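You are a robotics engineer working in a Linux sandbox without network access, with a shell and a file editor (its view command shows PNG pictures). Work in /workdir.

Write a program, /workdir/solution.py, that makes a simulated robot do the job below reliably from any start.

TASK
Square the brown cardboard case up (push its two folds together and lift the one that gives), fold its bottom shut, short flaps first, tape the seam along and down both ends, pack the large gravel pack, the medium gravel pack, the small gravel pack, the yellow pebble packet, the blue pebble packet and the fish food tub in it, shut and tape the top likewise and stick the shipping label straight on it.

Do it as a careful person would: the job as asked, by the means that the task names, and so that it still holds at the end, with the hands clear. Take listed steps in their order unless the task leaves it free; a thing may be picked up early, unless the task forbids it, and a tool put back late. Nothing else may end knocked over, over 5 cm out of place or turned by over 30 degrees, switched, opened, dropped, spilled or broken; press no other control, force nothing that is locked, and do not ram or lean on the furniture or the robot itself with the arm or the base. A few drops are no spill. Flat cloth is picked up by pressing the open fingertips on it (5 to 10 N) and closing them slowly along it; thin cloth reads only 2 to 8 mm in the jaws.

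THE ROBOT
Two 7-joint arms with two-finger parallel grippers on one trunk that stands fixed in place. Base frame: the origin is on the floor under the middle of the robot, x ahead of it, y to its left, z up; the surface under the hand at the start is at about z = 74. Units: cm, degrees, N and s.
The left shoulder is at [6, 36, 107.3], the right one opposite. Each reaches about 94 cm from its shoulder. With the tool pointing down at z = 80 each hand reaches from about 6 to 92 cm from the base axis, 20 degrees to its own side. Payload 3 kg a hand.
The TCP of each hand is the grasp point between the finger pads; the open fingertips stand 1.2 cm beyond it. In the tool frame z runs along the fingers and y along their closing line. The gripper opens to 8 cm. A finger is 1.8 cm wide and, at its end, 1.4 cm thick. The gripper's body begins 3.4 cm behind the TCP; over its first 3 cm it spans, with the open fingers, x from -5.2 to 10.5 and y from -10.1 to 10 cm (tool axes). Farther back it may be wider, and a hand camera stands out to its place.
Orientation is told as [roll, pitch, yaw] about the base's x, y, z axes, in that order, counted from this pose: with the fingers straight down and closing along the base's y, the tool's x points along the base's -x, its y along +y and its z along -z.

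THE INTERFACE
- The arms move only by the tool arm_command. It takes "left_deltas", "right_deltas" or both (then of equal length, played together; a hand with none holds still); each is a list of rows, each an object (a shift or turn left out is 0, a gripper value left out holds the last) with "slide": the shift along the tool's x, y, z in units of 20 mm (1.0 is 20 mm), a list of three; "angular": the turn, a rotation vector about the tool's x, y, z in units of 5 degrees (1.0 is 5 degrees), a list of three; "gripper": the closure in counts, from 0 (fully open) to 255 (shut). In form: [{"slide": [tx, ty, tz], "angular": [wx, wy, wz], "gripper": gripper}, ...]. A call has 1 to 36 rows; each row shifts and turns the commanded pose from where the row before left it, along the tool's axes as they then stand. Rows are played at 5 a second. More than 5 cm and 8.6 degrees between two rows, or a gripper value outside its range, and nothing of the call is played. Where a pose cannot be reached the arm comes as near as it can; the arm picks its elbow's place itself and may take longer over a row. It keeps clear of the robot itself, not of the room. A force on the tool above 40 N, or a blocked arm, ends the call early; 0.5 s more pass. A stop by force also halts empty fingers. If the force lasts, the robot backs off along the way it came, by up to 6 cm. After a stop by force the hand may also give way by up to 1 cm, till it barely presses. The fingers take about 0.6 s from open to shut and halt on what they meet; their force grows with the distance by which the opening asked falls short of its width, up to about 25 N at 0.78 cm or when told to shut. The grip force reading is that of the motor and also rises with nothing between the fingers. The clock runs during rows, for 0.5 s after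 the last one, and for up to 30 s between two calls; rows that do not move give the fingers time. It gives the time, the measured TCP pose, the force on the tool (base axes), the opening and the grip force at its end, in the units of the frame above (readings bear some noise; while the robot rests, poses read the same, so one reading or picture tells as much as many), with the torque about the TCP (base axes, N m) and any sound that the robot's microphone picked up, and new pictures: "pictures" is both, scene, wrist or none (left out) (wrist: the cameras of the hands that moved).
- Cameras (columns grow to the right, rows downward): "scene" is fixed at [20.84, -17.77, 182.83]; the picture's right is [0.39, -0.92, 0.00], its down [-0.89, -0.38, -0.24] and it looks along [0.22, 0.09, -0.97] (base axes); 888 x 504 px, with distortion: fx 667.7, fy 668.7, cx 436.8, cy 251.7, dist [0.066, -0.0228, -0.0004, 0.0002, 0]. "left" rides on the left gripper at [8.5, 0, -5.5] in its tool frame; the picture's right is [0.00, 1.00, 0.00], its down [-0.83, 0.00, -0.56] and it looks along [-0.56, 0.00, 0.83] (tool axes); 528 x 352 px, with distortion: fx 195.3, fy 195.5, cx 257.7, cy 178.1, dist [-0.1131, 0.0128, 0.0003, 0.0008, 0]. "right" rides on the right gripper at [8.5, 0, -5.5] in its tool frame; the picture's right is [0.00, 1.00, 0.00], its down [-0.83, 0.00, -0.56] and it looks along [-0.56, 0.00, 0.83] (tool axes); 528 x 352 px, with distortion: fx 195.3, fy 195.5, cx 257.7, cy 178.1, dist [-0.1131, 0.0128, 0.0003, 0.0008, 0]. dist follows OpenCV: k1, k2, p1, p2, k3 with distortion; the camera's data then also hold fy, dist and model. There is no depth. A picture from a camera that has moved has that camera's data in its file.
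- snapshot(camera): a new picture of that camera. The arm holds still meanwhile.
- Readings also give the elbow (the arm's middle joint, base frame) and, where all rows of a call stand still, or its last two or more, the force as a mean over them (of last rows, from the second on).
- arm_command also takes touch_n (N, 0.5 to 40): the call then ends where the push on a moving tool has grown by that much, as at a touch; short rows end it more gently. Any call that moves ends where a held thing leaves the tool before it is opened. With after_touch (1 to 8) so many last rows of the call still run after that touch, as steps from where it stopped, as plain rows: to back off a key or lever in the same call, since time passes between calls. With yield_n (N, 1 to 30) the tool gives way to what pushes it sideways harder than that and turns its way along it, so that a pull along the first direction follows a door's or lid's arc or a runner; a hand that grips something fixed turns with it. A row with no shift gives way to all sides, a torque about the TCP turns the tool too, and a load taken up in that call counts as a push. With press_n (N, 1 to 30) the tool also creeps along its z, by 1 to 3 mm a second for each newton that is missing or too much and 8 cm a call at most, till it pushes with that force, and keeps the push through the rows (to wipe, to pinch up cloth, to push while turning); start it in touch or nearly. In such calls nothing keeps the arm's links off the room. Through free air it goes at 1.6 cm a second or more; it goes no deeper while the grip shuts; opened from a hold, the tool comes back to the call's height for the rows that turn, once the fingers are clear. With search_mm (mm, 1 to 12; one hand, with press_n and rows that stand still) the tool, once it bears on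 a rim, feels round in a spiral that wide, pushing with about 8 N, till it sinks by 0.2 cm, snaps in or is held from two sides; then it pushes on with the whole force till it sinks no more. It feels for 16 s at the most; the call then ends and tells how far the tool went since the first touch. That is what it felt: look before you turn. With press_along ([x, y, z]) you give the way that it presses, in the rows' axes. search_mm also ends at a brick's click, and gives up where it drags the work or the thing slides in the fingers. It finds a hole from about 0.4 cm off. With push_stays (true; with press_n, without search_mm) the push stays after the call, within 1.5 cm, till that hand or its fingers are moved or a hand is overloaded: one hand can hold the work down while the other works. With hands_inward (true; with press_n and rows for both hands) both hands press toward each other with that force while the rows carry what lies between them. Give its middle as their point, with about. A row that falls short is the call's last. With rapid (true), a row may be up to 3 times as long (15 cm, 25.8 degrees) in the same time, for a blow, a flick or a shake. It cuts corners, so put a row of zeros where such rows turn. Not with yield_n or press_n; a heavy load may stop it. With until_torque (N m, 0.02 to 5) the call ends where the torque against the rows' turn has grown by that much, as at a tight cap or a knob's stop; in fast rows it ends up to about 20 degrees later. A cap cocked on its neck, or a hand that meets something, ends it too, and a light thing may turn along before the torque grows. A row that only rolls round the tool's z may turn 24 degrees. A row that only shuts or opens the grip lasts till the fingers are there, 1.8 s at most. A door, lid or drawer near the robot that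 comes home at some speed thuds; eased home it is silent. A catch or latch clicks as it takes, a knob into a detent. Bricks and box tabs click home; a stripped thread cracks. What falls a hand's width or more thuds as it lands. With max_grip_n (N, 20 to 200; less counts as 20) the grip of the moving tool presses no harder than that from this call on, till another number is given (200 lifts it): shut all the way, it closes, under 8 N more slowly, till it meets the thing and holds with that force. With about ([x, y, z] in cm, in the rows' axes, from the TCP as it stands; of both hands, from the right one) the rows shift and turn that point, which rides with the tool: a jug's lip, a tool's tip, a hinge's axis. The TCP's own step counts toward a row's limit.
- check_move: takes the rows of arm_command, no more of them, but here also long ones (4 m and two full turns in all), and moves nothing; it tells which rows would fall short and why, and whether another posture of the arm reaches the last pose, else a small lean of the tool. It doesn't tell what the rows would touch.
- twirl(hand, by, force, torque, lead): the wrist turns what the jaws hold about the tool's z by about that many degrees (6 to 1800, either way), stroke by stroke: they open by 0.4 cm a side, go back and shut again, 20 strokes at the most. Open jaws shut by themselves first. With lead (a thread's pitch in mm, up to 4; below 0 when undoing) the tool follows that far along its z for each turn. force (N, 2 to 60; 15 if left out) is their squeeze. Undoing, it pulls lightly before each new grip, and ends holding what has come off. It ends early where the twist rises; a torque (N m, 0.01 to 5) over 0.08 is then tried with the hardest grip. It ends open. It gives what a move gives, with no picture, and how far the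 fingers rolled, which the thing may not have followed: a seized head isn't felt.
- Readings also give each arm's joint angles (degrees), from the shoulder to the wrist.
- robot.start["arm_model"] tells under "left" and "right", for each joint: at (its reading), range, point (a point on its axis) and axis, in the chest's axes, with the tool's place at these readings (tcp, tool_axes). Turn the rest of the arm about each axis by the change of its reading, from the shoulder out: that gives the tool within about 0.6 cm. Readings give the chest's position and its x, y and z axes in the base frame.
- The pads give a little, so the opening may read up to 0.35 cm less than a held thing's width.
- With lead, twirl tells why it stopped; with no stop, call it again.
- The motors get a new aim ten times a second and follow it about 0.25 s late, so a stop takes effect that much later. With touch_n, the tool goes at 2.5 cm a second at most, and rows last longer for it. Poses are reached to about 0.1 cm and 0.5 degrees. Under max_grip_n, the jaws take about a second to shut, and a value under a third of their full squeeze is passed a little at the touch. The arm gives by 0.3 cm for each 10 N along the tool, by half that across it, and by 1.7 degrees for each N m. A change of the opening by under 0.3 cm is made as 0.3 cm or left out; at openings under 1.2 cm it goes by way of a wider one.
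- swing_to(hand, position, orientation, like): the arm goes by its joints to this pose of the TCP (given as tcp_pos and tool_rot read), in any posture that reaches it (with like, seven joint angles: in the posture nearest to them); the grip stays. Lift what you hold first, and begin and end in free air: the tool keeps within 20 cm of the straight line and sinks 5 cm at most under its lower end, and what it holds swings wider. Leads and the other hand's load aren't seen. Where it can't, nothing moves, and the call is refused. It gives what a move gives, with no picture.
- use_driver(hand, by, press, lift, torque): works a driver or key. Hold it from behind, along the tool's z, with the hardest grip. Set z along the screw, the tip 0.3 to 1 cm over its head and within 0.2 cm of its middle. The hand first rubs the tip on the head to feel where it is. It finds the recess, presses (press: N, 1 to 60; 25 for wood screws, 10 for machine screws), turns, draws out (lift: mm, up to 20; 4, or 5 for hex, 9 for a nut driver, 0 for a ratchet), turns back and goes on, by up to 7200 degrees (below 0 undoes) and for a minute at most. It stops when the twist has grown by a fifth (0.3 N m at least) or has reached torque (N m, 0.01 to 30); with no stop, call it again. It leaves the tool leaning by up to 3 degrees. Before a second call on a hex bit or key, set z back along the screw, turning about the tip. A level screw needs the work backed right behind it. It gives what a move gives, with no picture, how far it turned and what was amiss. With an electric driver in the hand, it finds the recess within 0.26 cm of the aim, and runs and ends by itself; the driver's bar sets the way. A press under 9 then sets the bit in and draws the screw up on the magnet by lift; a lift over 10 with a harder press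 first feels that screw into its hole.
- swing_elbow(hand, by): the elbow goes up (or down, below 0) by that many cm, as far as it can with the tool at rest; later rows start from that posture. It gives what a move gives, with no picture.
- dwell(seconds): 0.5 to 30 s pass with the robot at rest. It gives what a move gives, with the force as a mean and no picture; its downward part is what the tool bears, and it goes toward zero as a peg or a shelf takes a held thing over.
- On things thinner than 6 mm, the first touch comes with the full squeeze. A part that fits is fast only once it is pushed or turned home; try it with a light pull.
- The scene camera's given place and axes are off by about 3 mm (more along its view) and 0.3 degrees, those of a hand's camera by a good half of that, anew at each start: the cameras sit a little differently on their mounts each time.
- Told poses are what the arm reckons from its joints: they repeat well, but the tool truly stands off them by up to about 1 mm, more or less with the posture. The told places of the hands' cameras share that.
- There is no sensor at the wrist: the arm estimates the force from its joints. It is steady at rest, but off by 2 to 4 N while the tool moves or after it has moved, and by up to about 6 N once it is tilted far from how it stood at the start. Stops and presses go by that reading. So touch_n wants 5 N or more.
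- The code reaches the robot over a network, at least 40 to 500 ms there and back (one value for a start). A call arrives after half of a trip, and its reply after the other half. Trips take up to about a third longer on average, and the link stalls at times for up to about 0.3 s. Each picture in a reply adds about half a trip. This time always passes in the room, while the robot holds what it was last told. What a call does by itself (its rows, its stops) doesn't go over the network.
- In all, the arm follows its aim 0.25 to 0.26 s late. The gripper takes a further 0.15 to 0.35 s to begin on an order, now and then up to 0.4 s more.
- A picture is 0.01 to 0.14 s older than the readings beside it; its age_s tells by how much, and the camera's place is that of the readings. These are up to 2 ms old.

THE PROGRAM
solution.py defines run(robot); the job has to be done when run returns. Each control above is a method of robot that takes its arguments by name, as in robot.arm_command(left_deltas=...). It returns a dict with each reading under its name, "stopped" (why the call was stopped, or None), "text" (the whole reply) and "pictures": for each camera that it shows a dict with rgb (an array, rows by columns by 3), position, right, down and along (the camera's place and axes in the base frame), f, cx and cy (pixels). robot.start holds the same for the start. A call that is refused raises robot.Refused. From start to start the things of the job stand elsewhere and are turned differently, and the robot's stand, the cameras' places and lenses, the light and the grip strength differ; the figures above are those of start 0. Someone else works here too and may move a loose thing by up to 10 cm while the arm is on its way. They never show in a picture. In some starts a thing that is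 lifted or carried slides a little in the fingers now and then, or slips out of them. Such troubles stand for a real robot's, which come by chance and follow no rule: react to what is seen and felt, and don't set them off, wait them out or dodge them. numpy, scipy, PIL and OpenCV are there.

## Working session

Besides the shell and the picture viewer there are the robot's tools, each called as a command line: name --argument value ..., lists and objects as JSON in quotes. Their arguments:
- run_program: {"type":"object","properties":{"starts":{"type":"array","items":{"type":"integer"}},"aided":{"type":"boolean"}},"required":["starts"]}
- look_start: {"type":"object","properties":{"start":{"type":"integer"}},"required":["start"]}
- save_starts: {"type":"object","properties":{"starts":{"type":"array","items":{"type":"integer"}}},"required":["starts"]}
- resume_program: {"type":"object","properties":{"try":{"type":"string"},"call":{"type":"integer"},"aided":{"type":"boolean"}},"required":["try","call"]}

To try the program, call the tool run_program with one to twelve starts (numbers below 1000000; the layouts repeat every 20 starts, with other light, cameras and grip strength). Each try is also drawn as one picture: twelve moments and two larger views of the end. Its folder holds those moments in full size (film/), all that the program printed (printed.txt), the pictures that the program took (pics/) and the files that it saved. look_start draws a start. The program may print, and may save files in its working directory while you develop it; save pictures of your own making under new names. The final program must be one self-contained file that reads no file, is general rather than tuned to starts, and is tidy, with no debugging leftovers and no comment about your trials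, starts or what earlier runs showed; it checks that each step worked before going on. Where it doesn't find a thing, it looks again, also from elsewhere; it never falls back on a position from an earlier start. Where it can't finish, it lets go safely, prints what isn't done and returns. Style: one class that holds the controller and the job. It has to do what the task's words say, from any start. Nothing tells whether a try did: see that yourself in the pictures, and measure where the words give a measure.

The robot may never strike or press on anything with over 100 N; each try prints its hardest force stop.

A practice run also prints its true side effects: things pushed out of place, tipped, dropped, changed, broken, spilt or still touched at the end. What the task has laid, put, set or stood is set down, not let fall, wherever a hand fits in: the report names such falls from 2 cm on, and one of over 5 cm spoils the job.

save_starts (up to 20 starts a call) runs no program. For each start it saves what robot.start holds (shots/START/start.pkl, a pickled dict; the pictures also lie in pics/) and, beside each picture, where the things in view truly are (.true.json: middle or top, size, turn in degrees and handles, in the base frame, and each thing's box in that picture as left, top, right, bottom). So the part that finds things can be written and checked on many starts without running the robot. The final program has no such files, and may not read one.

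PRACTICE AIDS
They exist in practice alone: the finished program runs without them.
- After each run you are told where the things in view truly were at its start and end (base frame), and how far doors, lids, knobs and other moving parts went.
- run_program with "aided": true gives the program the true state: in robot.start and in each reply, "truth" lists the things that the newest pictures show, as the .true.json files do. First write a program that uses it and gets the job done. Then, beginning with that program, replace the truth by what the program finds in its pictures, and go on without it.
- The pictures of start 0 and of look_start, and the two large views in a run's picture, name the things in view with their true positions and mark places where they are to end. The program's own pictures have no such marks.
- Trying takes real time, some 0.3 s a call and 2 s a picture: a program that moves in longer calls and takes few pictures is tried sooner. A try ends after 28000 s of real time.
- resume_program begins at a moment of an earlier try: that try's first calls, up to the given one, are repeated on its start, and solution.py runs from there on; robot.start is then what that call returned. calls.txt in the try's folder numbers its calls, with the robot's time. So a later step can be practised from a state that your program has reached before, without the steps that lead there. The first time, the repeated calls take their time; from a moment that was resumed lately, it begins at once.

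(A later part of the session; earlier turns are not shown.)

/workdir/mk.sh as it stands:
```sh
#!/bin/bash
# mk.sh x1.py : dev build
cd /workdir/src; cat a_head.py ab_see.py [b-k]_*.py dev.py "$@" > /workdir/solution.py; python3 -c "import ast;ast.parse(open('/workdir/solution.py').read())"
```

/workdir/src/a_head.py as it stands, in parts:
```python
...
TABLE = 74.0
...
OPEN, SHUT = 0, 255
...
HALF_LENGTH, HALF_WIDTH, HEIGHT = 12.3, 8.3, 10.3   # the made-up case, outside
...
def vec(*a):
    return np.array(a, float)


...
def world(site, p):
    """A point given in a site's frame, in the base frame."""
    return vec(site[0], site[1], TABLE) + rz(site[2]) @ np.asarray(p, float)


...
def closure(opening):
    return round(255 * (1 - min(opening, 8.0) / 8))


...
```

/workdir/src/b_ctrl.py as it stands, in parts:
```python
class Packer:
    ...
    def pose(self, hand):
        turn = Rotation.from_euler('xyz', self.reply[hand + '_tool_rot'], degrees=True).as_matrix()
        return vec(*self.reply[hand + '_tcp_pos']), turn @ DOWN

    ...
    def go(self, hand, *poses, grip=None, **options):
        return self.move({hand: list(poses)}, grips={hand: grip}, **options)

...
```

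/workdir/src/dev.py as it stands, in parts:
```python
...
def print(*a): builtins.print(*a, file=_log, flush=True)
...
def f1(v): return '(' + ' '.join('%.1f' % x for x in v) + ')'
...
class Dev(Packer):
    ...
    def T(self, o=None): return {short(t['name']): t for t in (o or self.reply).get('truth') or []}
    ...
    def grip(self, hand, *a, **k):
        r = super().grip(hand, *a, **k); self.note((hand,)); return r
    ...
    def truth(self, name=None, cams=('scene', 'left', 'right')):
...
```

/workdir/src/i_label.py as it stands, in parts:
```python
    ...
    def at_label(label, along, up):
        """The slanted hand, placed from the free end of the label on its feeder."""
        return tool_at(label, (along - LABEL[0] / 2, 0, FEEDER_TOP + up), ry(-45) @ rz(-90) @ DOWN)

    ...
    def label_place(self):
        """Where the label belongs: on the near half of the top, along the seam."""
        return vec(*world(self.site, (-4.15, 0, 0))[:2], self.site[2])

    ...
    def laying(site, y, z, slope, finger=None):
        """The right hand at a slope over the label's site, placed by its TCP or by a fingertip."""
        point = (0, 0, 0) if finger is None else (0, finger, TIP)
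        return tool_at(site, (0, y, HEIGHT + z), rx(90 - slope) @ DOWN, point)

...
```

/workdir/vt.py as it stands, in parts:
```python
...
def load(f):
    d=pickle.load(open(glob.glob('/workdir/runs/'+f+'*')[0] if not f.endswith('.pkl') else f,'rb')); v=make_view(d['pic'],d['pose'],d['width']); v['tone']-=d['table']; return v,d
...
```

```bash
cd /workdir; cat runs/129_start234/log.txt | cut -c1-200; python3 - <<'E'
import pickle,cv2,numpy as np
ims=[]
for n in ['t0','t01','t02','t03','t04','t05','t06','t07']:
    p=pickle.load(open(f'runs/129_start234/{n}_right.pkl','rb'))[0]['rgb'][:,:,::-1]
    im=cv2.resize(p[100:352,120:420],None,fx=1.3,fy=1.3,interpolation=cv2.INTER_CUBIC).copy()
    cv2.putText(im,n,(2,14),0,0.5,(0,255,255),1); ims.append(im)
cv2.imwrite('tmp/a.png',np.vstack([np.hstack(ims[:4]),np.hstack(ims[4:])]))
E
```

```text
  truth t0 t=1004 bB=90 bT=90 fT=90 lT=90 rT=90 rW=88 label(41.3 -20.8 86.1) y2 t13 case(54.0 -21.3 79.1) y-89 t90
(np.float64(41.71344291995693), np.float64(-22.1112086433749), np.float64(1.5999999999999999)) [ 41.8  -25.21  87.81] [-1.1  1.5 -1.9] 0.68 bB=90 bT=90 fT=90 lT=90 rT=90 rW=88 label(41.3 -20.8 86.1) y
go2:1658 R(41.8 -25.2 86.3) F(-1 2 0) w0.68 bB=90 bT=90 fT=90 lT=90 rT=90 rW=88 label(41.3 -20.7 84.9) y2 t9 case(54.0 -21.3 79.1) y-89 t90 
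  truth t01 t=1008 bB=90 bT=90 fT=90 lT=90 rT=90 rW=88 label(41.3 -20.7 84.9) y2 t9 case(54.0 -21.3 79.1) y-89 t90
       bB=90 bT=90 fT=90 lT=90 rT=90 rW=88 label(41.3 -20.7 84.9) y2 t9 case(54.0 -21.3 79.1) y-89 t90
go2:1658 R(41.8 -25.1 86.5) F(-1 1 0) w1.60 bB=90 bT=90 fT=90 lT=90 rT=90 rW=88 label(41.3 -21.1 85.7) y2 t0 case(54.0 -21.3 79.1) y-89 t90 
  truth t02 t=1009 bB=90 bT=90 fT=90 lT=90 rT=90 rW=88 label(41.3 -21.1 85.7) y2 t0 case(54.0 -21.3 79.1) y-89 t90
       bB=90 bT=90 fT=90 lT=90 rT=90 rW=88 label(41.3 -21.1 85.7) y2 t0 case(54.0 -21.3 79.1) y-89 t90
go2:1658 R(41.8 -25.2 86.8) F(0 1 -2) w3.03 bB=90 bT=90 fT=90 lT=90 rT=90 rW=88 label(41.4 -22.5 85.6) y2 t53 case(54.0 -21.3 79.1) y-89 t90 
  truth t03 t=1011 bB=90 bT=90 fT=90 lT=90 rT=90 rW=88 label(41.4 -22.5 85.6) y2 t53 case(54.0 -21.3 79.1) y-89 t90
       bB=90 bT=90 fT=90 lT=90 rT=90 rW=88 label(41.4 -22.5 85.6) y2 t53 case(54.0 -21.3 79.1) y-89 t90
go2:1658 R(41.8 -25.1 87.1) F(-1 5 2) w4.35 bB=90 bT=90 fT=90 lT=90 rT=90 rW=88 label(41.4 -22.9 85.6) y2 t52 case(54.1 -21.7 79.1) y-89 t90 
  truth t04 t=1012 bB=90 bT=90 fT=90 lT=90 rT=90 rW=88 label(41.4 -22.9 85.6) y2 t52 case(54.1 -21.7 79.1) y-89 t90
       bB=90 bT=90 fT=90 lT=90 rT=90 rW=88 label(41.4 -22.9 85.6) y2 t52 case(54.1 -21.7 79.1) y-89 t90
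go2:1658 R(41.8 -24.4 86.4) F(0 1 0) w4.42 bB=90 bT=90 fT=90 lT=90 rT=90 rW=88 label(41.4 -22.2 85.0) y2 t23 case(54.1 -21.7 79.1) y-89 t90 
  truth t05 t=1014 bB=90 bT=90 fT=90 lT=90 rT=90 rW=88 label(41.4 -22.2 85.0) y2 t23 case(54.1 -21.7 79.1) y-89 t90
       bB=90 bT=90 fT=90 lT=90 rT=90 rW=88 label(41.4 -22.2 85.0) y2 t23 case(54.1 -21.7 79.1) y-89 t90
go2:1658 R(41.8 -24.6 85.6) F(-3 -4 12) w4.49 bB=90 bT=90 fT=90 lT=90 rT=90 rW=88 label(41.4 -22.3 84.6) y2 t3 case(54.0 -21.7 79.1) y-89 t90 
  truth t06 t=1017 bB=90 bT=90 fT=90 lT=90 rT=90 rW=88 label(41.4 -22.3 84.6) y2 t3 case(54.0 -21.7 79.1) y-89 t90
       bB=90 bT=90 fT=90 lT=90 rT=90 rW=88 label(41.4 -22.3 84.6) y2 t3 case(54.0 -21.7 79.1) y-89 t90
press_lab:1365 R(41.8 -24.5 85.7) F(0 3 0) w7.34 bB=90 bT=90 fT=90 lT=90 rT=90 rW=88 label(41.4 -23.6 84.7) y2 t13 case(54.1 -23.0 79.1) y-89 t90 
go2:1658 R(41.8 -24.4 90.6) F(-1 0 -2) w7.38 bB=90 bT=90 fT=90 lT=90 rT=90 rW=88 label(41.4 -23.6 89.3) y2 t10 case(54.1 -23.0 79.1) y-89 t90 
  truth t07 t=1022 bB=90 bT=90 fT=90 lT=90 rT=90 rW=88 label(41.4 -23.6 89.3) y2 t11 case(54.1 -23.0 79.1) y-89 t90
       bB=90 bT=90 fT=90 lT=90 rT=90 rW=88 label(41.4 -23.6 89.3) y2 t11 case(54.1 -23.0 79.1) y-89 t90
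go2:1658 R(41.6 -18.1 90.5) F(0 0 0) w2.48 bT=90 fT=90 lB=90 lT=90 lW=88 rT=90 label(40.9 -18.5 87.1) y89 t86 case(54.1 -23.0 79.1) y-89 t90 
  truth t08 t=1025 bT=90 fT=90 lB=90 lT=90 lW=88 rT=90 label(40.9 -18.5 87.1) y88 t87 case(54.1 -23.0 79.1) y-89 t90
       bT=90 fT=90 lB=90 lT=90 lW=88 rT=90 label(40.9 -18.5 87.1) y88 t87 case(54.1 -23.0 79.1) y-89 t90
go2:1658 R(41.6 -18.0 87.5) F(0 -1 27) w2.28 bB=90 bT=90 fT=90 lB=90 lT=90 lW=88 label(41.1 -18.4 85.9) y89 t87 case(54.1 -23.0 79.1) y-89 t90 
  truth t09 t=1027 bB=90 bT=90 fT=90 lB=90 lT=90 lW=88 label(41.3 -18.4 85.9) y89 t80 case(54.1 -23.0 79.1) y-89 t90
       bB=90 bT=90 fT=90 lB=90 lT=90 lW=88 label(41.3 -18.4 85.9) y89 t80 case(54.1 -23.0 79.1) y-89 t90
go2:1658 L(34.0 20.0 116.0) F(1 -2 -1) R(41.9 -18.1 87.5) F(1 2 2) w2.28 bB=90 bT=90 fT=90 lB=90 lT=90 lW=88 label(40.7 -18.4 85.9) y89 t90 case(54.1 -23.0 79.1) y-89 t90 c31 TROUBLE stopped in row 4 
    q (26 -44 3 144 2 79 27) (123 76 -90 149 82 79 -117) []
  truth t10 t=1029 bB=90 bT=90 fT=90 lB=90 lT=90 lW=88 rT=90 label(40.8 -18.4 85.9) y89 t87 case(54.1 -23.0 79.1) y-89 t90
       bB=90 bT=90 fT=90 lB=90 lT=90 lW=88 rT=90 label(40.8 -18.4 85.9) y89 t87 case(54.1 -23.0 79.1) y-89 t90
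go2:1658 R(41.9 -18.1 87.6) F(1 3 32) w2.55 bT=90 fT=90 lB=90 lT=90 lW=88 rT=90 label(40.7 -18.5 85.9) y89 t88 case(54.1 -23.0 79.1) y-89 t90 
  truth t11 t=1030 bT=90 fT=90 lB=90 lT=90 lW=88 rT=90 label(40.7 -18.5 85.9) y89 t88 case(54.1 -23.0 79.1) y-89 t90
       bT=90 fT=90 lB=90 lT=90 lW=88 rT=90 label(40.7 -18.5 85.9) y89 t88 case(54.1 -23.0 79.1) y-89 t90
go2:1658 R(41.9 -19.8 87.5) F(1 8 28) w2.58 bT=90 fT=90 lB=90 lT=90 lW=88 rT=90 label(40.4 -20.2 85.8) y89 t75 case(53.4 -24.7 79.1) y-88 t90 
  truth t12 t=1032 bT=90 fT=90 lB=90 lT=90 lW=88 rT=90 label(40.4 -20.2 85.8) y89 t75 case(53.4 -24.7 79.1) y-88 t90
       bT=90 fT=90 lB=90 lT=90 lW=88 rT=90 label(40.4 -20.2 85.8) y89 t75 case(53.4 -24.7 79.1) y-88 t90
go2:1658 L(34.0 20.0 116.0) F(1 -2 0) R(42.1 -19.8 87.7) F(0 2 8) w2.28 bT=90 fT=90 lB=90 lT=90 lW=88 rT=90 label(41.3 -20.2 85.9) y89 t88 case(53.6 -24.7 79.1) y-89 t90 c40 TROUBLE stopped in row 4 (
    q (26 -44 3 144 2 79 27) (121 76 -91 149 82 79 -119) []
  truth t13 t=1034 bT=90 fT=90 lB=90 lT=90 lW=88 rT=90 label(41.8 -20.2 85.8) y89 t78 case(53.6 -24.7 79.1) y-89 t90
       bT=90 fT=90 lB=90 lT=90 lW=88 rT=90 label(41.8 -20.2 85.8) y89 t78 case(53.6 -24.7 79.1) y-89 t90
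go2:1658 L(34.0 20.0 116.0) F(0 -2 0) R(41.9 -19.8 87.6) F(-1 1 5) w2.38 bT=90 fT=90 lB=90 lT=90 lW=88 rT=90 label(40.8 -20.2 85.9) y89 t95 case(53.6 -24.7 79.1) y-89 t90 c43 TROUBLE stopped in row 3 
    q (26 -44 3 144 2 79 27) (122 75 -91 150 82 78 -119) []
  truth t14 t=1036 bT=90 fT=90 lB=90 lT=90 lW=88 rT=90 label(40.9 -20.2 85.9) y89 t90 case(53.6 -24.7 79.1) y-89 t90
       bT=90 fT=90 lB=90 lT=90 lW=88 rT=90 label(40.9 -20.2 85.9) y89 t90 case(53.6 -24.7 79.1) y-89 t90
confirm 
ABORT stopped in row 3 (right hand): the force on the tool passed its limit at 41 N (the readings are from after the stop) ['press_label:1372', 'go2:1658', 'go:499']
  truth abort t=1036 bT=90 fT=90 lB=90 lT=90 lW=88 rT=90 gun(-33.1 -1.2 -23.9)t0 label(40.9 -20.2 85.9) y89 t91 case(53.6 -24.7 79.1) y-89 t90
```

View /workdir/tmp/a.png

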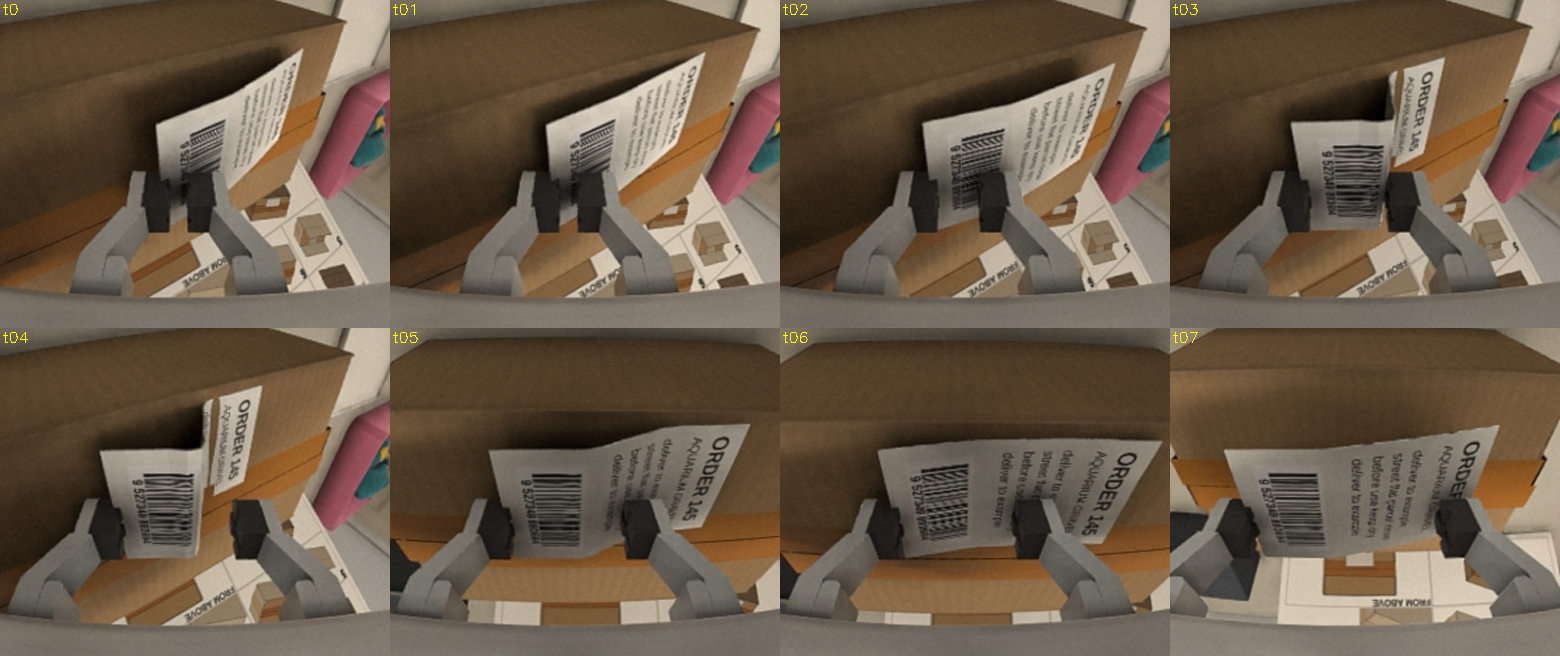

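```bash
cd /workdir; cat runs/125_start234/printed.txt; sed -n 480,505p runs/125_start234/calls.txt | cut -c1-260; ls runs/125_start234/pics | tail -12; echo; ls runs/125_start232/pics | tail -12; tail -45 runs/125_start232/calls.txt | cut -c1-200
```

```text
Tape: 0.0 cm of the seam are bare, and it runs 7.0 and 6.2 cm down the ends.
Tape: 0.0 cm of the seam are bare, and it runs 7.0 and 7.0 cm down the ends.
Stopped, as stopped in row 3 (right hand): the held thing left the tool. Not done: sticking on the label.
480 962.8 s arm_command
481 964.0 s arm_command
482 965.5 s swing_to
483 966.9 s arm_command
484 967.0 s snapshot
485 968.4 s arm_command
486 973.9 s swing_to
487 975.4 s arm_command
488 976.8 s arm_command
489 976.9 s snapshot
490 979.3 s arm_command
491 985.3 s arm_command
492 990.9 s arm_command
493 992.7 s arm_command
494 996.0 s arm_command
495 999.4 s arm_command
496 999.5 s snapshot
497 1001.0 s arm_command
498 1002.7 s swing_to
499 1003.5 s arm_command
500 1007.1 s arm_command
501 1008.4 s arm_command
502 1009.6 s arm_command
503 1010.9 s arm_command
504 1013.1 s arm_command
505 1014.9 s arm_command
521_right.json
521_right.png
529_left.json
529_left.png
530_right.json
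530_right.png
537_right.json
537_right.png
542_right.json
542_right.png
550_left.json
550_left.png

541_right.json
541_right.png
548_right.json
548_right.png
553_right.json
553_right.png
560_left.json
560_left.png
596_left.json
596_left.png
597_right.json
597_right.png
506 1028.8 s snapshot
507 1030.5 s arm_command
508 1032.3 s swing_to
509 1033.2 s arm_command
510 1037.0 s arm_command
511 1038.4 s arm_command
512 1039.7 s arm_command
513 1041.0 s arm_command
514 1043.2 s arm_command
515 1045.0 s arm_command
516 1047.1 s arm_command
517 1049.5 s arm_command
518 1052.5 s arm_command
519 1054.0 s arm_command
520 1056.0 s arm_command
521 1057.2 s arm_command
522 1058.2 s arm_command
523 1060.4 s arm_command
524 1061.4 s arm_command
525 1062.7 s arm_command
526 1065.0 s arm_command
527 1066.0 s arm_command
528 1067.2 s arm_command
529 1069.6 s arm_command
530 1070.6 s arm_command
531 1071.6 s arm_command
532 1073.9 s arm_command
533 1074.9 s arm_command
534 1076.5 s arm_command
535 1078.2 s swing_to
536 1079.4 s arm_command
537 1081.0 s arm_command
538 1086.3 s swing_to
539 1087.5 s arm_command
540 1089.5 s arm_command
541 1089.6 s snapshot
542 1089.8 s snapshot
543 1091.4 s arm_command
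544 1093.0 s arm_command
545 1094.2 s arm_command
546 1095.8 s arm_command
547 1097.5 s swing_to
548 1098.3 s arm_command
549 1099.6 s swing_to
550 1100.4 s arm_command
```

```bash
cd /workdir; for s in 234 232 205 207 209 225; do d=runs/125_start$s; ls $d/pics/*.png | tail -6 | xargs -n1 basename | tr '\n' ' '; echo; done; python3 - <<'E'
import glob,cv2,numpy as np
rows=[]
for s in (234,232,205,207):
    fs=sorted(glob.glob(f'runs/125_start{s}/pics/*.png'),key=lambda f:int(f.split('/')[-1].split('_')[0]))
    fs=fs[-3:] if s==234 else fs[-5:-2]
    ims=[cv2.imread(f) for f in fs]
    for im,f in zip(ims,fs): cv2.putText(im,f[5:],(2,14),0,0.5,(0,255,255),1)
    rows.append(np.hstack(ims))
cv2.imwrite('tmp/a.png',np.vstack(rows))
E
```

```text
521_right.png 529_left.png 530_right.png 537_right.png 542_right.png 550_left.png 
541_right.png 548_right.png 553_right.png 560_left.png 596_left.png 597_right.png 
518_right.png 525_right.png 530_right.png 538_left.png 574_left.png 575_right.png 
522_right.png 529_right.png 534_right.png 542_left.png 578_left.png 579_right.png 
538_right.png 545_right.png 550_right.png 557_left.png 593_left.png 594_right.png 
515_right.png 523_right.png 528_right.png 535_left.png 571_left.png 572_right.png 
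```

View /workdir/tmp/a.png

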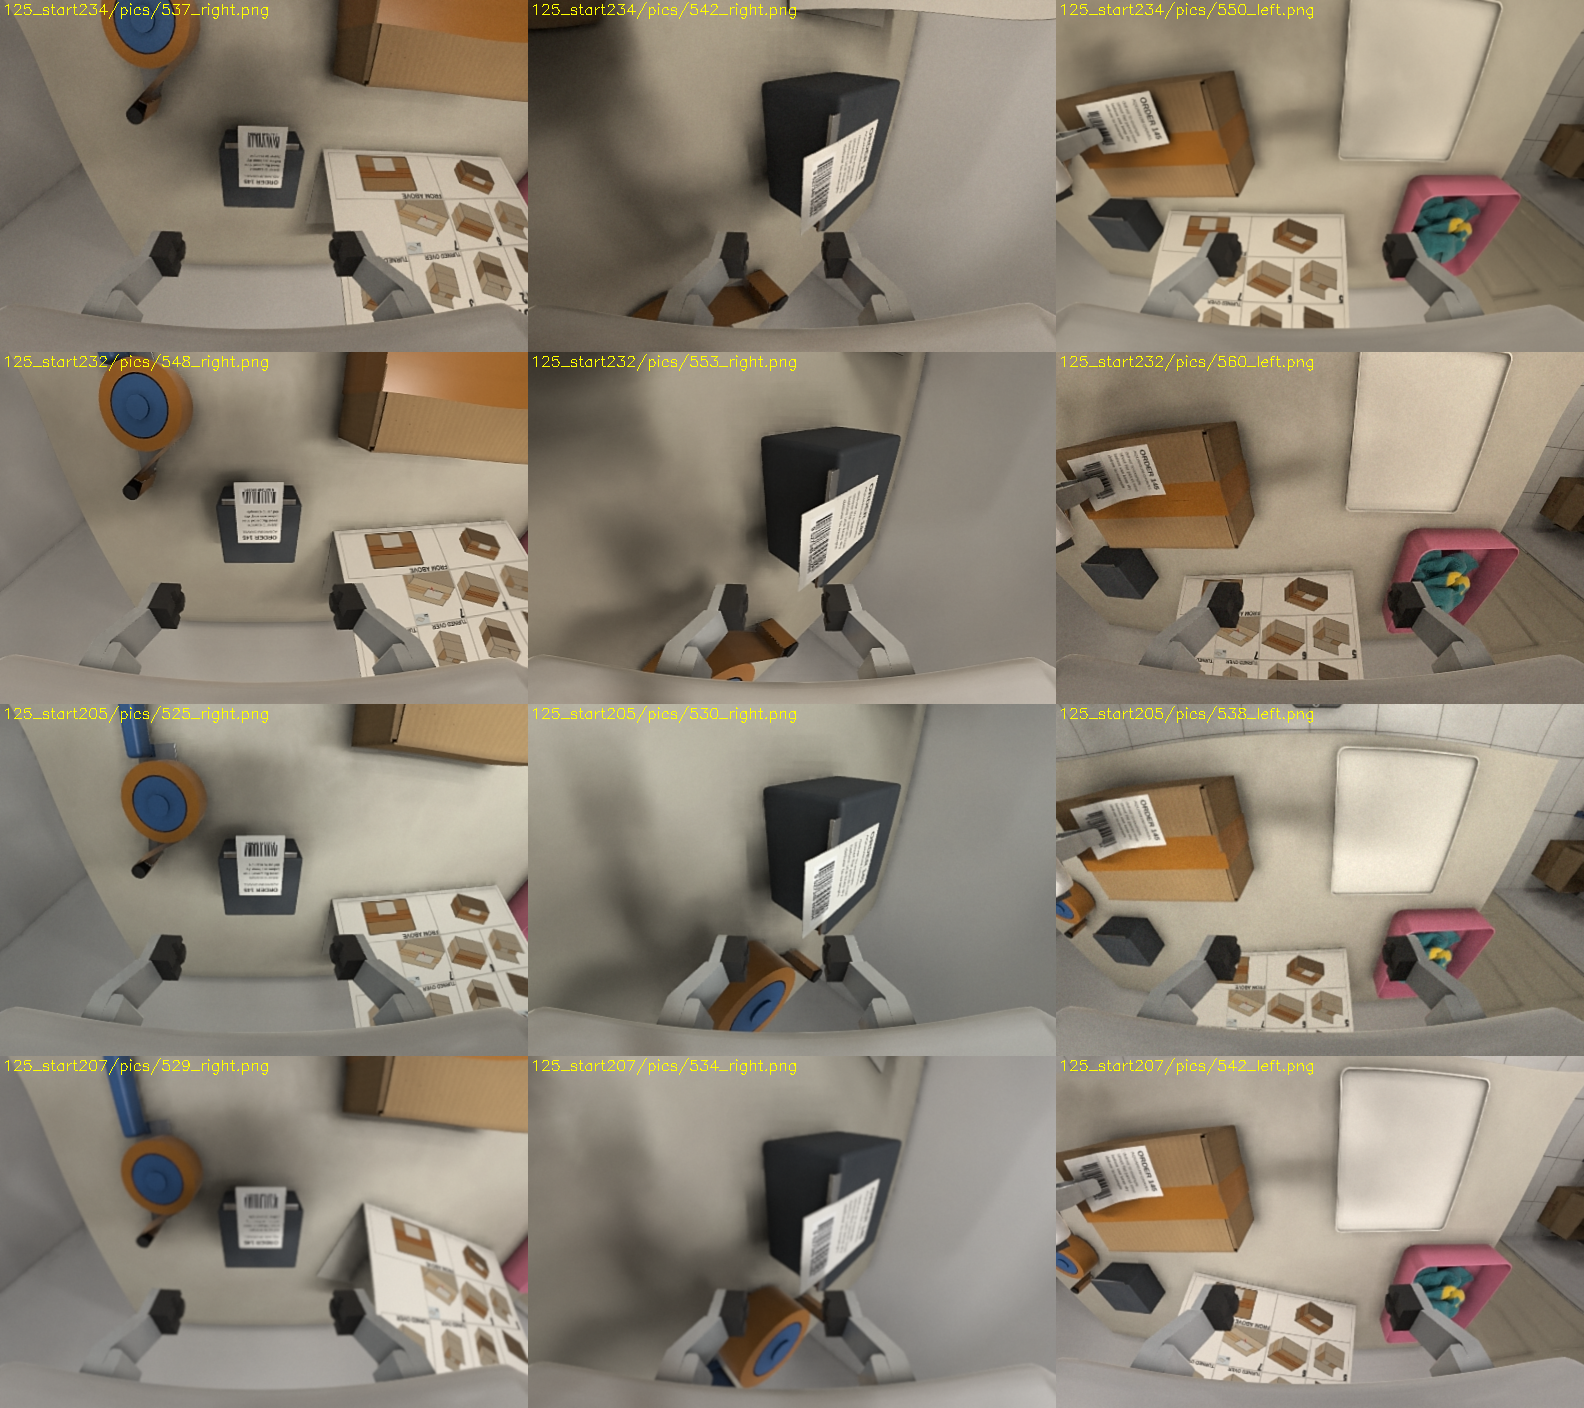

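```bash
cd /workdir; cat > src/x24.py <<'E'
def main(b):
    b.show = ('label', 'case'); b.verbose = True
    p, rot = b.pose('right')
    r0 = b.laying((0, 0, 0), -3.1, 3.5, 60)[1]
    yaw = Rotation.from_matrix(rot @ r0.T).as_euler('xyz', degrees=True)[2]
    site = (*(p - b.laying((0, 0, yaw), -3.1, 3.5, 60)[0])[:2], yaw)
    b.site = (*world(site, (4.15, 0, 0))[:2], yaw)
    self = b
    b.state = lambda T: ' '.join('%s%s y%.0f t%s' % (k, f1(T[k]['centre']), T[k]['yaw'], T[k].get('tilt')) for k in ('label', 'case') if k in T)
    def t():
        b.nlook += 1; b.truth('t%02d' % b.nlook, ('right',))
    lay = functools.partial(self.laying, site)
    self.go('right', lay(-3.1, 2, 60), step=0.1, touch_n=6)
    z = self.aim['right'][0][2] - TABLE - HEIGHT
    for opening in (1.5, 3, 4.4):
        self.go('right', lay(-3.1, z + opening / 6, 60), grip=closure(opening))
    self.go('right', lay(-4.5, 1, 75, -2.2), lay(-4.5, 0.8, 90, -2.2), step=0.5, turn=4)
    self.go('right', lay(-4.5, -0.3, 90, -2.2), step=0.2); t()
    self.grip('right', closure(7.4)); t()
    for slope in (93, 96, 99, 102, 106, 110):
        self.go('right', lay(2.3, -0.3, slope, 4.6), step=0.3, turn=2); t()
    self.go('right', lay(2.3, 1, 110, 4.6), lay(2.3, 5, 90, 4.6), step=0.7); t()
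E
./mk.sh x24.py
```

```text
(no output)
```

resume_program --try "129_start234" --call 499 --aided true

```text
start 234: the program ran to its end; ended at 1026 s after 23 calls; force stops 0; side effects: order label is still touched; picture: runs/130_start234/film.png
truly, at the start (base frame, cm): brown cardboard case middle [42.0, -8.1, 74.1], turned -83.0 degrees; large gravel pack middle [31.4, 13.4, 76.3], turned -93.0 degrees; brown cardboard case inside top [37.6, -8.6, 82.3], turned -83.0 degrees; medium gravel pack middle [39.7, 13.2, 76.0], turned -90.0 degrees; small gravel pack middle [48.0, 13.1, 75.8], turned -87.0 degrees; yellow pebble packet middle [31.6, 24.1, 75.7], turned -89.0 degrees; blue pebble packet middle [39.9, 23.9, 75.7], turned -94.0 degrees; fish food tub middle [48.2, 23.8, 76.3], turned -91.0 degrees; shipping label middle [64.8, -44.0, 81.5], turned -91.0 degrees; brown cardboard case back top flap middle [52.9, -22.9, 75.0], turned to 0.0 degrees (shut 90.0, open 0.0); brown cardboard case back wall middle [43.9, -24.0, 75.0], turned to 178.0 degrees (shut 90.0, open 0.0); order tray middle [39.8, 17.7, 74.6], turned -91.0 degrees; brown cardboard case back bottom flap middle [34.9, -25.0, 75.0], turned to 0.0 degrees (shut 90.0, open 0.0); label feeder middle [68.3, -44.1, 77.7], turned -91.0 degrees; cardboard case leaflet middle [76.3, -12.1, 87.3], turned -91.0 degrees; brown cardboard case front top flap middle [51.0, -7.0, 74.1], turned to 0.0 degrees (shut 90.0, open 0.0)
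truly, at the end (base frame, cm): shipping label middle [41.4, -23.6, 89.2], turned 2.0 degrees; brown cardboard case back top flap middle [41.8, -22.7, 84.1], turned to 90.2 degrees (shut 90.0, open 0.0); brown cardboard case right top flap middle [46.0, -30.4, 83.8], turned to 89.9 degrees (shut 90.0, open 0.0); brown cardboard case front top flap middle [49.9, -22.0, 84.2], turned to 89.7 degrees (shut 90.0, open 0.0); brown cardboard case back wall middle [37.7, -22.8, 79.1], turned to 91.7 degrees (shut 90.0, open 0.0); brown cardboard case left top flap middle [45.7, -14.2, 83.8], turned to 89.9 degrees (shut 90.0, open 0.0); brown cardboard case right wall middle [46.2, -34.5, 79.1], turned to 88.3 degrees (shut 90.0, open 0.0); brown cardboard case left wall middle [45.5, -10.2, 79.1], turned to 88.3 degrees (shut 90.0, open 0.0); label feeder middle [68.3, -44.1, 77.7], turned -91.0 degrees; cardboard case leaflet middle [76.3, -12.1, 87.3], turned -91.0 degrees; blue tape gun middle [44.2, -59.2, 76.9], turned 9.0 degrees; order tray middle [39.8, 17.7, 74.6], turned -91.0 degrees
truly, parts that move: brown cardboard case back top flap turns from 90 (shut) to 0 (open) degrees: 0 at the start, 0 to 90.2 on the way, 90.2 at the end; brown cardboard case back wall turns from 90 (shut) to 0 (open) degrees: 178 at the start, 91.7 to 178 on the way, 91.7 at the end; brown cardboard case back bottom flap turns from 90 (shut) to 0 (open) degrees: 0 at the start, 0 to 0 on the way, 0 at the end; brown cardboard case front top flap turns from 90 (shut) to 0 (open) degrees: 0 at the start, 0 to 89.7 on the way, 89.7 at the end; brown cardboard case right top flap turns from 90 (shut) to 0 (open) degrees: 89.9 at the start, 89.9 to 89.9 on the way, 89.9 at the end; brown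 cardboard case right wall turns from 90 (shut) to 0 (open) degrees: 88.3 at the start, 88.3 to 88.3 on the way, 88.3 at the end; brown cardboard case left top flap turns from 90 (shut) to 0 (open) degrees: 89.9 at the start, 89.9 to 89.9 on the way, 89.9 at the end; brown cardboard case left wall turns from 90 (shut) to 0 (open) degrees: 88.3 at the start, 88.3 to 88.3 on the way, 88.3 at the end
```

```bash
cd /workdir; grep -v '^  truth' runs/130_start234/log.txt | cut -c1-160;  python3 - <<'E'
import pickle,cv2,numpy as np
ims=[]
for n in ['t01','t02','t03','t04','t05','t06','t08','t09']:
    p=pickle.load(open(f'runs/130_start234/{n}_right.pkl','rb'))[0]['rgb'][:,:,::-1]
    im=cv2.resize(p[130:330,120:420],None,fx=1.2,fy=1.2,interpolation=cv2.INTER_CUBIC).copy()
    cv2.putText(im,n,(2,14),0,0.5,(0,255,255),1); ims.append(im)
cv2.imwrite('tmp/a.png',np.vstack([np.hstack(ims[:4]),np.hstack(ims[4:])]))
E
```

```text
main:1660 R(41.8 -25.1 86.3) F(-1 2 0) w0.68 label(41.3 -20.7 84.9) y2 t9 case(54.0 -21.3 79.1) y-89 t90 
main:1663 R(41.8 -25.2 86.5) F(-1 1 -1) w1.67 label(41.3 -21.1 85.8) y2 t0 case(54.0 -21.3 79.1) y-89 t90 
main:1663 R(41.8 -25.2 86.8) F(-1 2 0) w3.06 label(41.4 -22.3 85.5) y2 t46 case(54.0 -21.3 79.1) y-89 t90 
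main:1663 R(41.8 -25.1 87.1) F(-1 4 1) w4.28 label(41.4 -22.3 86.3) y2 t5 case(54.0 -21.4 79.1) y-89 t90 
main:1664 R(41.8 -24.4 86.3) F(0 1 1) w4.35 label(41.4 -22.1 85.0) y2 t24 case(54.0 -21.4 79.1) y-89 t90 
main:1665 R(41.8 -24.4 85.5) F(-1 -2 9) w4.39 label(41.3 -22.1 84.6) y2 t0 case(54.0 -21.4 79.1) y-89 t90 
main:1666 R(41.8 -24.5 85.6) F(-1 0 0) w7.38 label(41.4 -23.6 84.6) y2 t9 case(54.0 -21.9 79.1) y-88 t90 
main:1668 R(41.8 -24.4 85.7) F(-1 -3 8) w7.38 label(41.4 -23.6 84.8) y2 t15 case(54.0 -21.9 79.1) y-88 t90 
main:1668 R(41.8 -24.3 86.0) F(-1 -2 8) w7.34 label(41.4 -23.5 85.0) y2 t21 case(54.0 -21.9 79.1) y-88 t90 
main:1668 R(41.8 -24.2 86.2) F(-2 -4 8) w7.28 label(41.4 -23.5 85.2) y2 t25 case(54.0 -21.9 79.1) y-88 t90 
main:1668 R(41.8 -24.1 86.5) F(-2 0 9) w7.28 label(41.4 -23.4 85.4) y2 t29 case(54.0 -21.9 79.1) y-88 t90 
main:1668 R(41.8 -23.9 86.8) F(-1 0 10) w7.21 label(41.4 -23.3 85.8) y2 t33 case(54.0 -21.9 79.1) y-88 t90 
main:1668 R(41.8 -23.7 87.1) F(-1 0 11) w7.21 label(41.4 -23.2 86.0) y2 t38 case(54.0 -21.9 79.1) y-88 t90 
main:1669 R(41.8 -24.4 90.6) F(0 1 0) w7.38 label(41.4 -23.6 89.3) y2 t10 case(54.0 -21.9 79.1) y-88 t90 
confirm 
```

View /workdir/tmp/a.png

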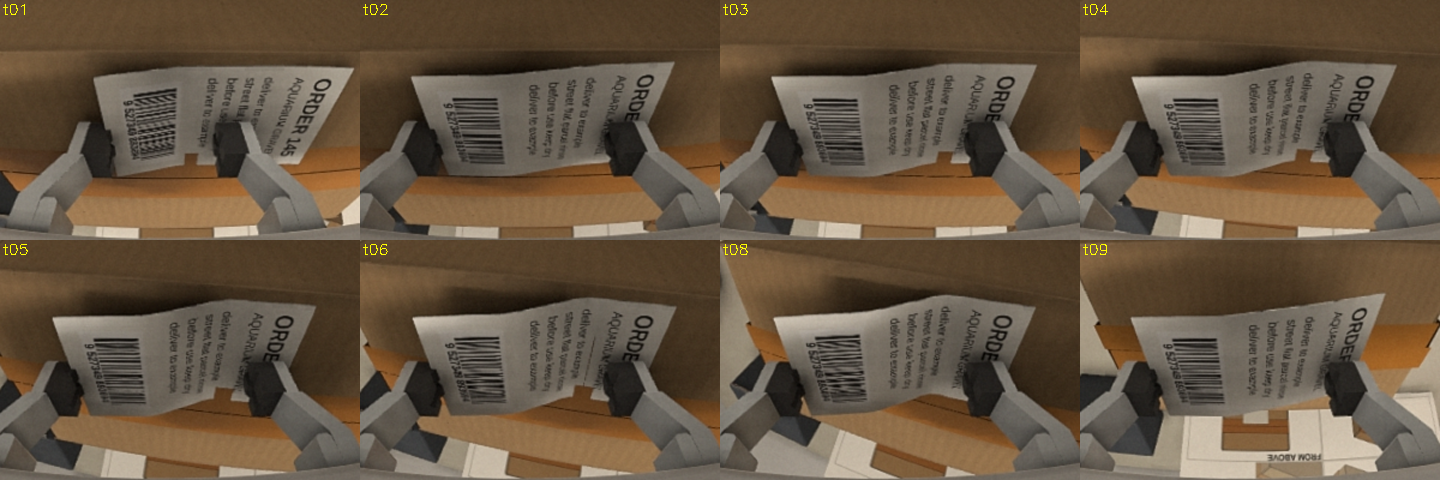

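```bash
cd /workdir; python3 - <<'E'
s=open('src/x24.py').read()
i=s.index("    self.go('right', lay(-4.5, -0.3, 90, -2.2), step=0.2); t()")
s=s[:i]+'''    def pin(z, opening, slope=100): return lay(0.7, z, slope, opening / 2 + 0.8)
    self.go('right', pin(0.8, 4.4), step=0.5, turn=4); t()
    self.go('right', pin(-0.7, 4.4), step=0.2); t()
    for opening in (5, 5.6, 6.2, 6.8, 7.4, 8):
        self.go('right', pin(-0.7, opening), step=0.1, grip=closure(opening)); t()
    self.go('right', pin(1, 8), pin(5, 8), step=0.7); t()
'''
open('src/x24.py','w').write(s)
E
./mk.sh x24.py
```

```text
(no output)
```

resume_program --try "129_start234" --call 499 --aided true

```text
start 234: the program ran to its end; ended at 1028 s after 17 calls; force stops 1, the hardest at 40 N; side effects: order label is still touched; picture: runs/131_start234/film.png
truly, at the start (base frame, cm): brown cardboard case middle [42.0, -8.1, 74.1], turned -83.0 degrees; large gravel pack middle [31.4, 13.4, 76.3], turned -93.0 degrees; brown cardboard case inside top [37.6, -8.6, 82.3], turned -83.0 degrees; medium gravel pack middle [39.7, 13.2, 76.0], turned -90.0 degrees; small gravel pack middle [48.0, 13.1, 75.8], turned -87.0 degrees; yellow pebble packet middle [31.6, 24.1, 75.7], turned -89.0 degrees; blue pebble packet middle [39.9, 23.9, 75.7], turned -94.0 degrees; fish food tub middle [48.2, 23.8, 76.3], turned -91.0 degrees; shipping label middle [64.8, -44.0, 81.5], turned -91.0 degrees; brown cardboard case back top flap middle [52.9, -22.9, 75.0], turned to 0.0 degrees (shut 90.0, open 0.0); brown cardboard case back wall middle [43.9, -24.0, 75.0], turned to 178.0 degrees (shut 90.0, open 0.0); order tray middle [39.8, 17.7, 74.6], turned -91.0 degrees; brown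 cardboard case back bottom flap middle [34.9, -25.0, 75.0], turned to 0.0 degrees (shut 90.0, open 0.0); label feeder middle [68.3, -44.1, 77.7], turned -91.0 degrees; cardboard case leaflet middle [76.3, -12.1, 87.3], turned -91.0 degrees; brown cardboard case front top flap middle [51.0, -7.0, 74.1], turned to 0.0 degrees (shut 90.0, open 0.0)
truly, at the end (base frame, cm): shipping label middle [41.3, -22.7, 85.1], turned 2.0 degrees; brown cardboard case back top flap middle [41.7, -22.3, 84.1], turned to 90.2 degrees (shut 90.0, open 0.0); brown cardboard case right top flap middle [45.9, -30.1, 83.8], turned to 90.0 degrees (shut 90.0, open 0.0); brown cardboard case back wall middle [37.7, -22.3, 79.1], turned to 91.7 degrees (shut 90.0, open 0.0); brown cardboard case front top flap middle [49.9, -21.6, 84.2], turned to 89.7 degrees (shut 90.0, open 0.0); brown cardboard case left top flap middle [45.8, -13.8, 83.8], turned to 90.0 degrees (shut 90.0, open 0.0); brown cardboard case right wall middle [46.0, -34.1, 79.1], turned to 88.3 degrees (shut 90.0, open 0.0); brown cardboard case left wall middle [45.6, -9.8, 79.1], turned to 88.3 degrees (shut 90.0, open 0.0); label feeder middle [68.3, -44.1, 77.7], turned -91.0 degrees; blue tape gun middle [44.2, -59.2, 76.9], turned 9.0 degrees; cardboard case leaflet middle [76.3, -12.1, 87.3], turned -91.0 degrees; order tray middle [39.8, 17.7, 74.6], turned -91.0 degrees
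truly, parts that move: brown cardboard case back top flap turns from 90 (shut) to 0 (open) degrees: 0 at the start, 0 to 90.2 on the way, 90.2 at the end; brown cardboard case back wall turns from 90 (shut) to 0 (open) degrees: 178 at the start, 91.7 to 178 on the way, 91.7 at the end; brown cardboard case back bottom flap turns from 90 (shut) to 0 (open) degrees: 0 at the start, 0 to 0 on the way, 0 at the end; brown cardboard case front top flap turns from 90 (shut) to 0 (open) degrees: 0 at the start, 0 to 89.7 on the way, 89.7 at the end; brown cardboard case right top flap turns from 90 (shut) to 0 (open) degrees: 89.9 at the start, 89.9 to 90 on the way, 90 at the end; brown cardboard case right wall turns from 90 (shut) to 0 (open) degrees: 88.3 at the start, 88.3 to 88.3 on the way, 88.3 at the end; brown cardboard case left top flap turns from 90 (shut) to 0 (open) degrees: 89.9 at the start, 89.9 to 90 on the way, 90 at the end; brown cardboard case left wall turns from 90 (shut) to 0 (open) degrees: 88.3 at the start, 88.3 to 88.3 on the way, 88.3 at the end
```

```bash
cd /workdir; grep -v '^  truth' runs/131_start234/log.txt | cut -c1-160
```

```text
main:1660 R(41.8 -25.1 86.3) F(-1 2 0) w0.68 label(41.3 -20.7 84.9) y2 t9 case(54.0 -21.3 79.1) y-89 t90 
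main:1663 R(41.8 -25.2 86.5) F(-1 1 -1) w1.67 label(41.3 -21.1 85.8) y2 t0 case(54.0 -21.3 79.1) y-89 t90 
main:1663 R(41.8 -25.2 86.8) F(-1 2 0) w3.06 label(41.4 -22.3 85.5) y2 t46 case(54.0 -21.3 79.1) y-89 t90 
main:1663 R(41.8 -25.1 87.1) F(-1 4 1) w4.28 label(41.4 -22.3 86.3) y2 t5 case(54.0 -21.4 79.1) y-89 t90 
main:1664 R(41.8 -24.4 86.3) F(0 1 1) w4.35 label(41.4 -22.1 85.0) y2 t24 case(54.0 -21.4 79.1) y-89 t90 
main:1666 R(41.8 -24.1 86.8) F(0 1 0) w4.39 label(41.4 -22.1 85.5) y2 t32 case(54.0 -21.4 79.1) y-89 t90 
main:1667 R(41.8 -24.4 86.1) F(-4 -4 22) w4.39 label(41.4 -22.1 85.1) y2 t6 case(54.0 -21.4 79.1) y-89 t90 
main:1669 R(41.8 -24.3 86.0) F(-3 3 17) w4.42 label(41.4 -22.1 85.0) y2 t6 case(54.0 -21.4 79.1) y-89 t90 
main:1669 R(41.8 -24.3 86.0) F(-2 11 16) w4.62 label(41.4 -22.2 85.0) y2 t6 case(54.0 -21.4 79.1) y-89 t90 
main:1669 L(34.1 20.0 116.0) F(1 -2 0) R(41.8 -24.4 86.2) F(0 0 3) w6.22 label(41.3 -23.0 85.1) y2 t18 case(54.0 -21.6 79.1) y-89 t90 c14 TROUBLE stopped in row
    q (26 -44 3 144 2 79 27) (120 79 -87 152 80 75 -31) []
confirm 
ABORT stopped in row 1 (right hand): the force on the tool passed its limit at 40 N (the readings are from after the stop) ['go:499']
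```

```bash
cd /workdir; sed -n 488,492p runs/129_start234/calls.txt; cat > src/x25.py <<'E'
def main(b):
    b.show = ('label', 'case'); b.verbose = True
    p, rot = b.pose('right')
    r0 = b.at_label((0, 0, 0), -3, 1.9)[1]
    yaw = Rotation.from_matrix(rot @ r0.T).as_euler('xyz', degrees=True)[2]
    label = (*(p - b.at_label((0, 0, yaw), -3, 1.9)[0])[:2], yaw)
    print(label, p - b.at_label(label, -3, 1.9)[0])
    b.site = (45.85, -22.0, 1.6)
    self = b
    def state(T):
        if 'label' not in T: return ''
        p, R = b.pose('right')
        return 'label%s y%.0f t%s inhand%s' % (f1(T['label']['centre']), T['label']['yaw'], T['label'].get('tilt'), f1(R.T @ (vec(*T['label']['centre']) - p)))
    b.state = state
    def t():
        b.nlook += 1; b.truth('t%02d' % b.nlook, ('right',))
    pinch = functools.partial(b.at_label, label)
    t()
    self.go('right', pinch(1.5, 1.9), step=0.5, touch_n=12); t()
    self.grip('right', SHUT); t()
    self.go('right', pinch(1.9, 3), pinch(2.5, 5), pinch(2.5, 9), step=0.3); t()
    self.go('right', pinch(-4, 14), step=1.5); t()
    lay = functools.partial(self.laying, b.label_place())
    self.go('right', lay(-1.5, 14, 45), lay(-1.5, 9, 45), step=2.5); t()
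    self.go('right', lay(-1.5, 7, 45), lay(-2.1, 6, 48), step=0.5, turn=3); t()
    self.go('right', lay(-2.7, 4.5, 53), step=0.5, turn=3); t()
    self.go('right', lay(-3.1, 3.5, 60), step=0.5, turn=3); t()
E
./mk.sh x25.py
```

```text
488 976.8 s arm_command
489 976.9 s snapshot
490 979.3 s arm_command
491 985.3 s arm_command
492 990.9 s arm_command
```

resume_program --try "129_start234" --call 489 --aided true

```text
start 234: the program ran to its end; ended at 998 s after 17 calls; force stops 0; side effects: order label is still touched; picture: runs/132_start234/film.png
truly, at the start (base frame, cm): brown cardboard case middle [42.0, -8.1, 74.1], turned -83.0 degrees; large gravel pack middle [31.4, 13.4, 76.3], turned -93.0 degrees; brown cardboard case inside top [37.6, -8.6, 82.3], turned -83.0 degrees; medium gravel pack middle [39.7, 13.2, 76.0], turned -90.0 degrees; small gravel pack middle [48.0, 13.1, 75.8], turned -87.0 degrees; yellow pebble packet middle [31.6, 24.1, 75.7], turned -89.0 degrees; blue pebble packet middle [39.9, 23.9, 75.7], turned -94.0 degrees; fish food tub middle [48.2, 23.8, 76.3], turned -91.0 degrees; shipping label middle [64.8, -44.0, 81.5], turned -91.0 degrees; brown cardboard case back top flap middle [52.9, -22.9, 75.0], turned to 0.0 degrees (shut 90.0, open 0.0); brown cardboard case back wall middle [43.9, -24.0, 75.0], turned to 178.0 degrees (shut 90.0, open 0.0); order tray middle [39.8, 17.7, 74.6], turned -91.0 degrees; brown cardboard case back bottom flap middle [34.9, -25.0, 75.0], turned to 0.0 degrees (shut 90.0, open 0.0); label feeder middle [68.3, -44.1, 77.7], turned -91.0 degrees; cardboard case leaflet middle [76.3, -12.1, 87.3], turned -91.0 degrees; brown cardboard case front top flap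 middle [51.0, -7.0, 74.1], turned to 0.0 degrees (shut 90.0, open 0.0)
truly, at the end (base frame, cm): brown cardboard case middle [54.0, -21.4, 79.1], turned -89.0 degrees; large gravel pack middle [45.3, -30.0, 76.6], turned -179.0 degrees; brown cardboard case inside top [45.9, -21.5, 74.7], turned -89.0 degrees; medium gravel pack middle [46.0, -14.5, 76.3], turned -180.0 degrees; small gravel pack middle [47.3, -21.7, 75.7], turned -180.0 degrees; yellow pebble packet middle [45.7, -28.5, 79.7], turned -177.0 degrees; blue pebble packet middle [45.6, -14.8, 79.2], turned -178.0 degrees; fish food tub middle [46.7, -21.7, 79.0], turned -105.0 degrees; shipping label middle [41.2, -20.8, 85.8], turned 3.0 degrees; brown cardboard case back top flap middle [41.8, -22.1, 84.1], turned to 90.2 degrees (shut 90.0, open 0.0); brown cardboard case right top flap middle [45.9, -29.9, 83.8], turned to 89.9 degrees (shut 90.0, open 0.0); brown cardboard case front top flap middle [50.0, -21.4, 84.2], turned to 89.7 degrees (shut 90.0, open 0.0); brown cardboard case back wall middle [37.7, -22.1, 79.1], turned to 91.7 degrees (shut 90.0, open 0.0); brown cardboard case left top flap middle [45.9, -13.6, 83.8], turned to 89.9 degrees (shut 90.0, open 0.0); brown cardboard case right wall middle [46.1, -33.9, 79.1], turned to 88.3 degrees (shut 90.0, open 0.0); brown cardboard case back bottom flap middle [41.8, -22.1, 74.1], turned to 90.0 degrees (shut 90.0, open 0.0)
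truly, parts that move: brown cardboard case back top flap turns from 90 (shut) to 0 (open) degrees: 0 at the start, -100.3 to 90.2 on the way, 90.2 at the end; brown cardboard case back wall turns from 90 (shut) to 0 (open) degrees: 178 at the start, 46.5 to 178 on the way, 91.7 at the end; brown cardboard case back bottom flap turns from 90 (shut) to 0 (open) degrees: 0 at the start, 0 to 90.3 on the way, 90 at the end; brown cardboard case front top flap turns from 90 (shut) to 0 (open) degrees: 0 at the start, -100.3 to 90.4 on the way, 89.7 at the end; brown cardboard case left top flap turns from 90 (shut) to 0 (open) degrees: 0 at the start, -98.1 to 101.5 on the way, 89.9 at the end; brown cardboard case left wall turns from 90 (shut) to 0 (open) degrees: 2 at the start, 2 to 133.5 on the way, 88.3 at the end; brown cardboard case left bottom flap turns from 90 (shut) to 0 (open) degrees: 0 at the start, 0 to 146.7 on the way, 89.7 at the end; brown cardboard case front bottom flap turns from 90 (shut) to 0 (open) degrees: 0 at the start, 0 to 90.4 on the way, 90 at the end
```

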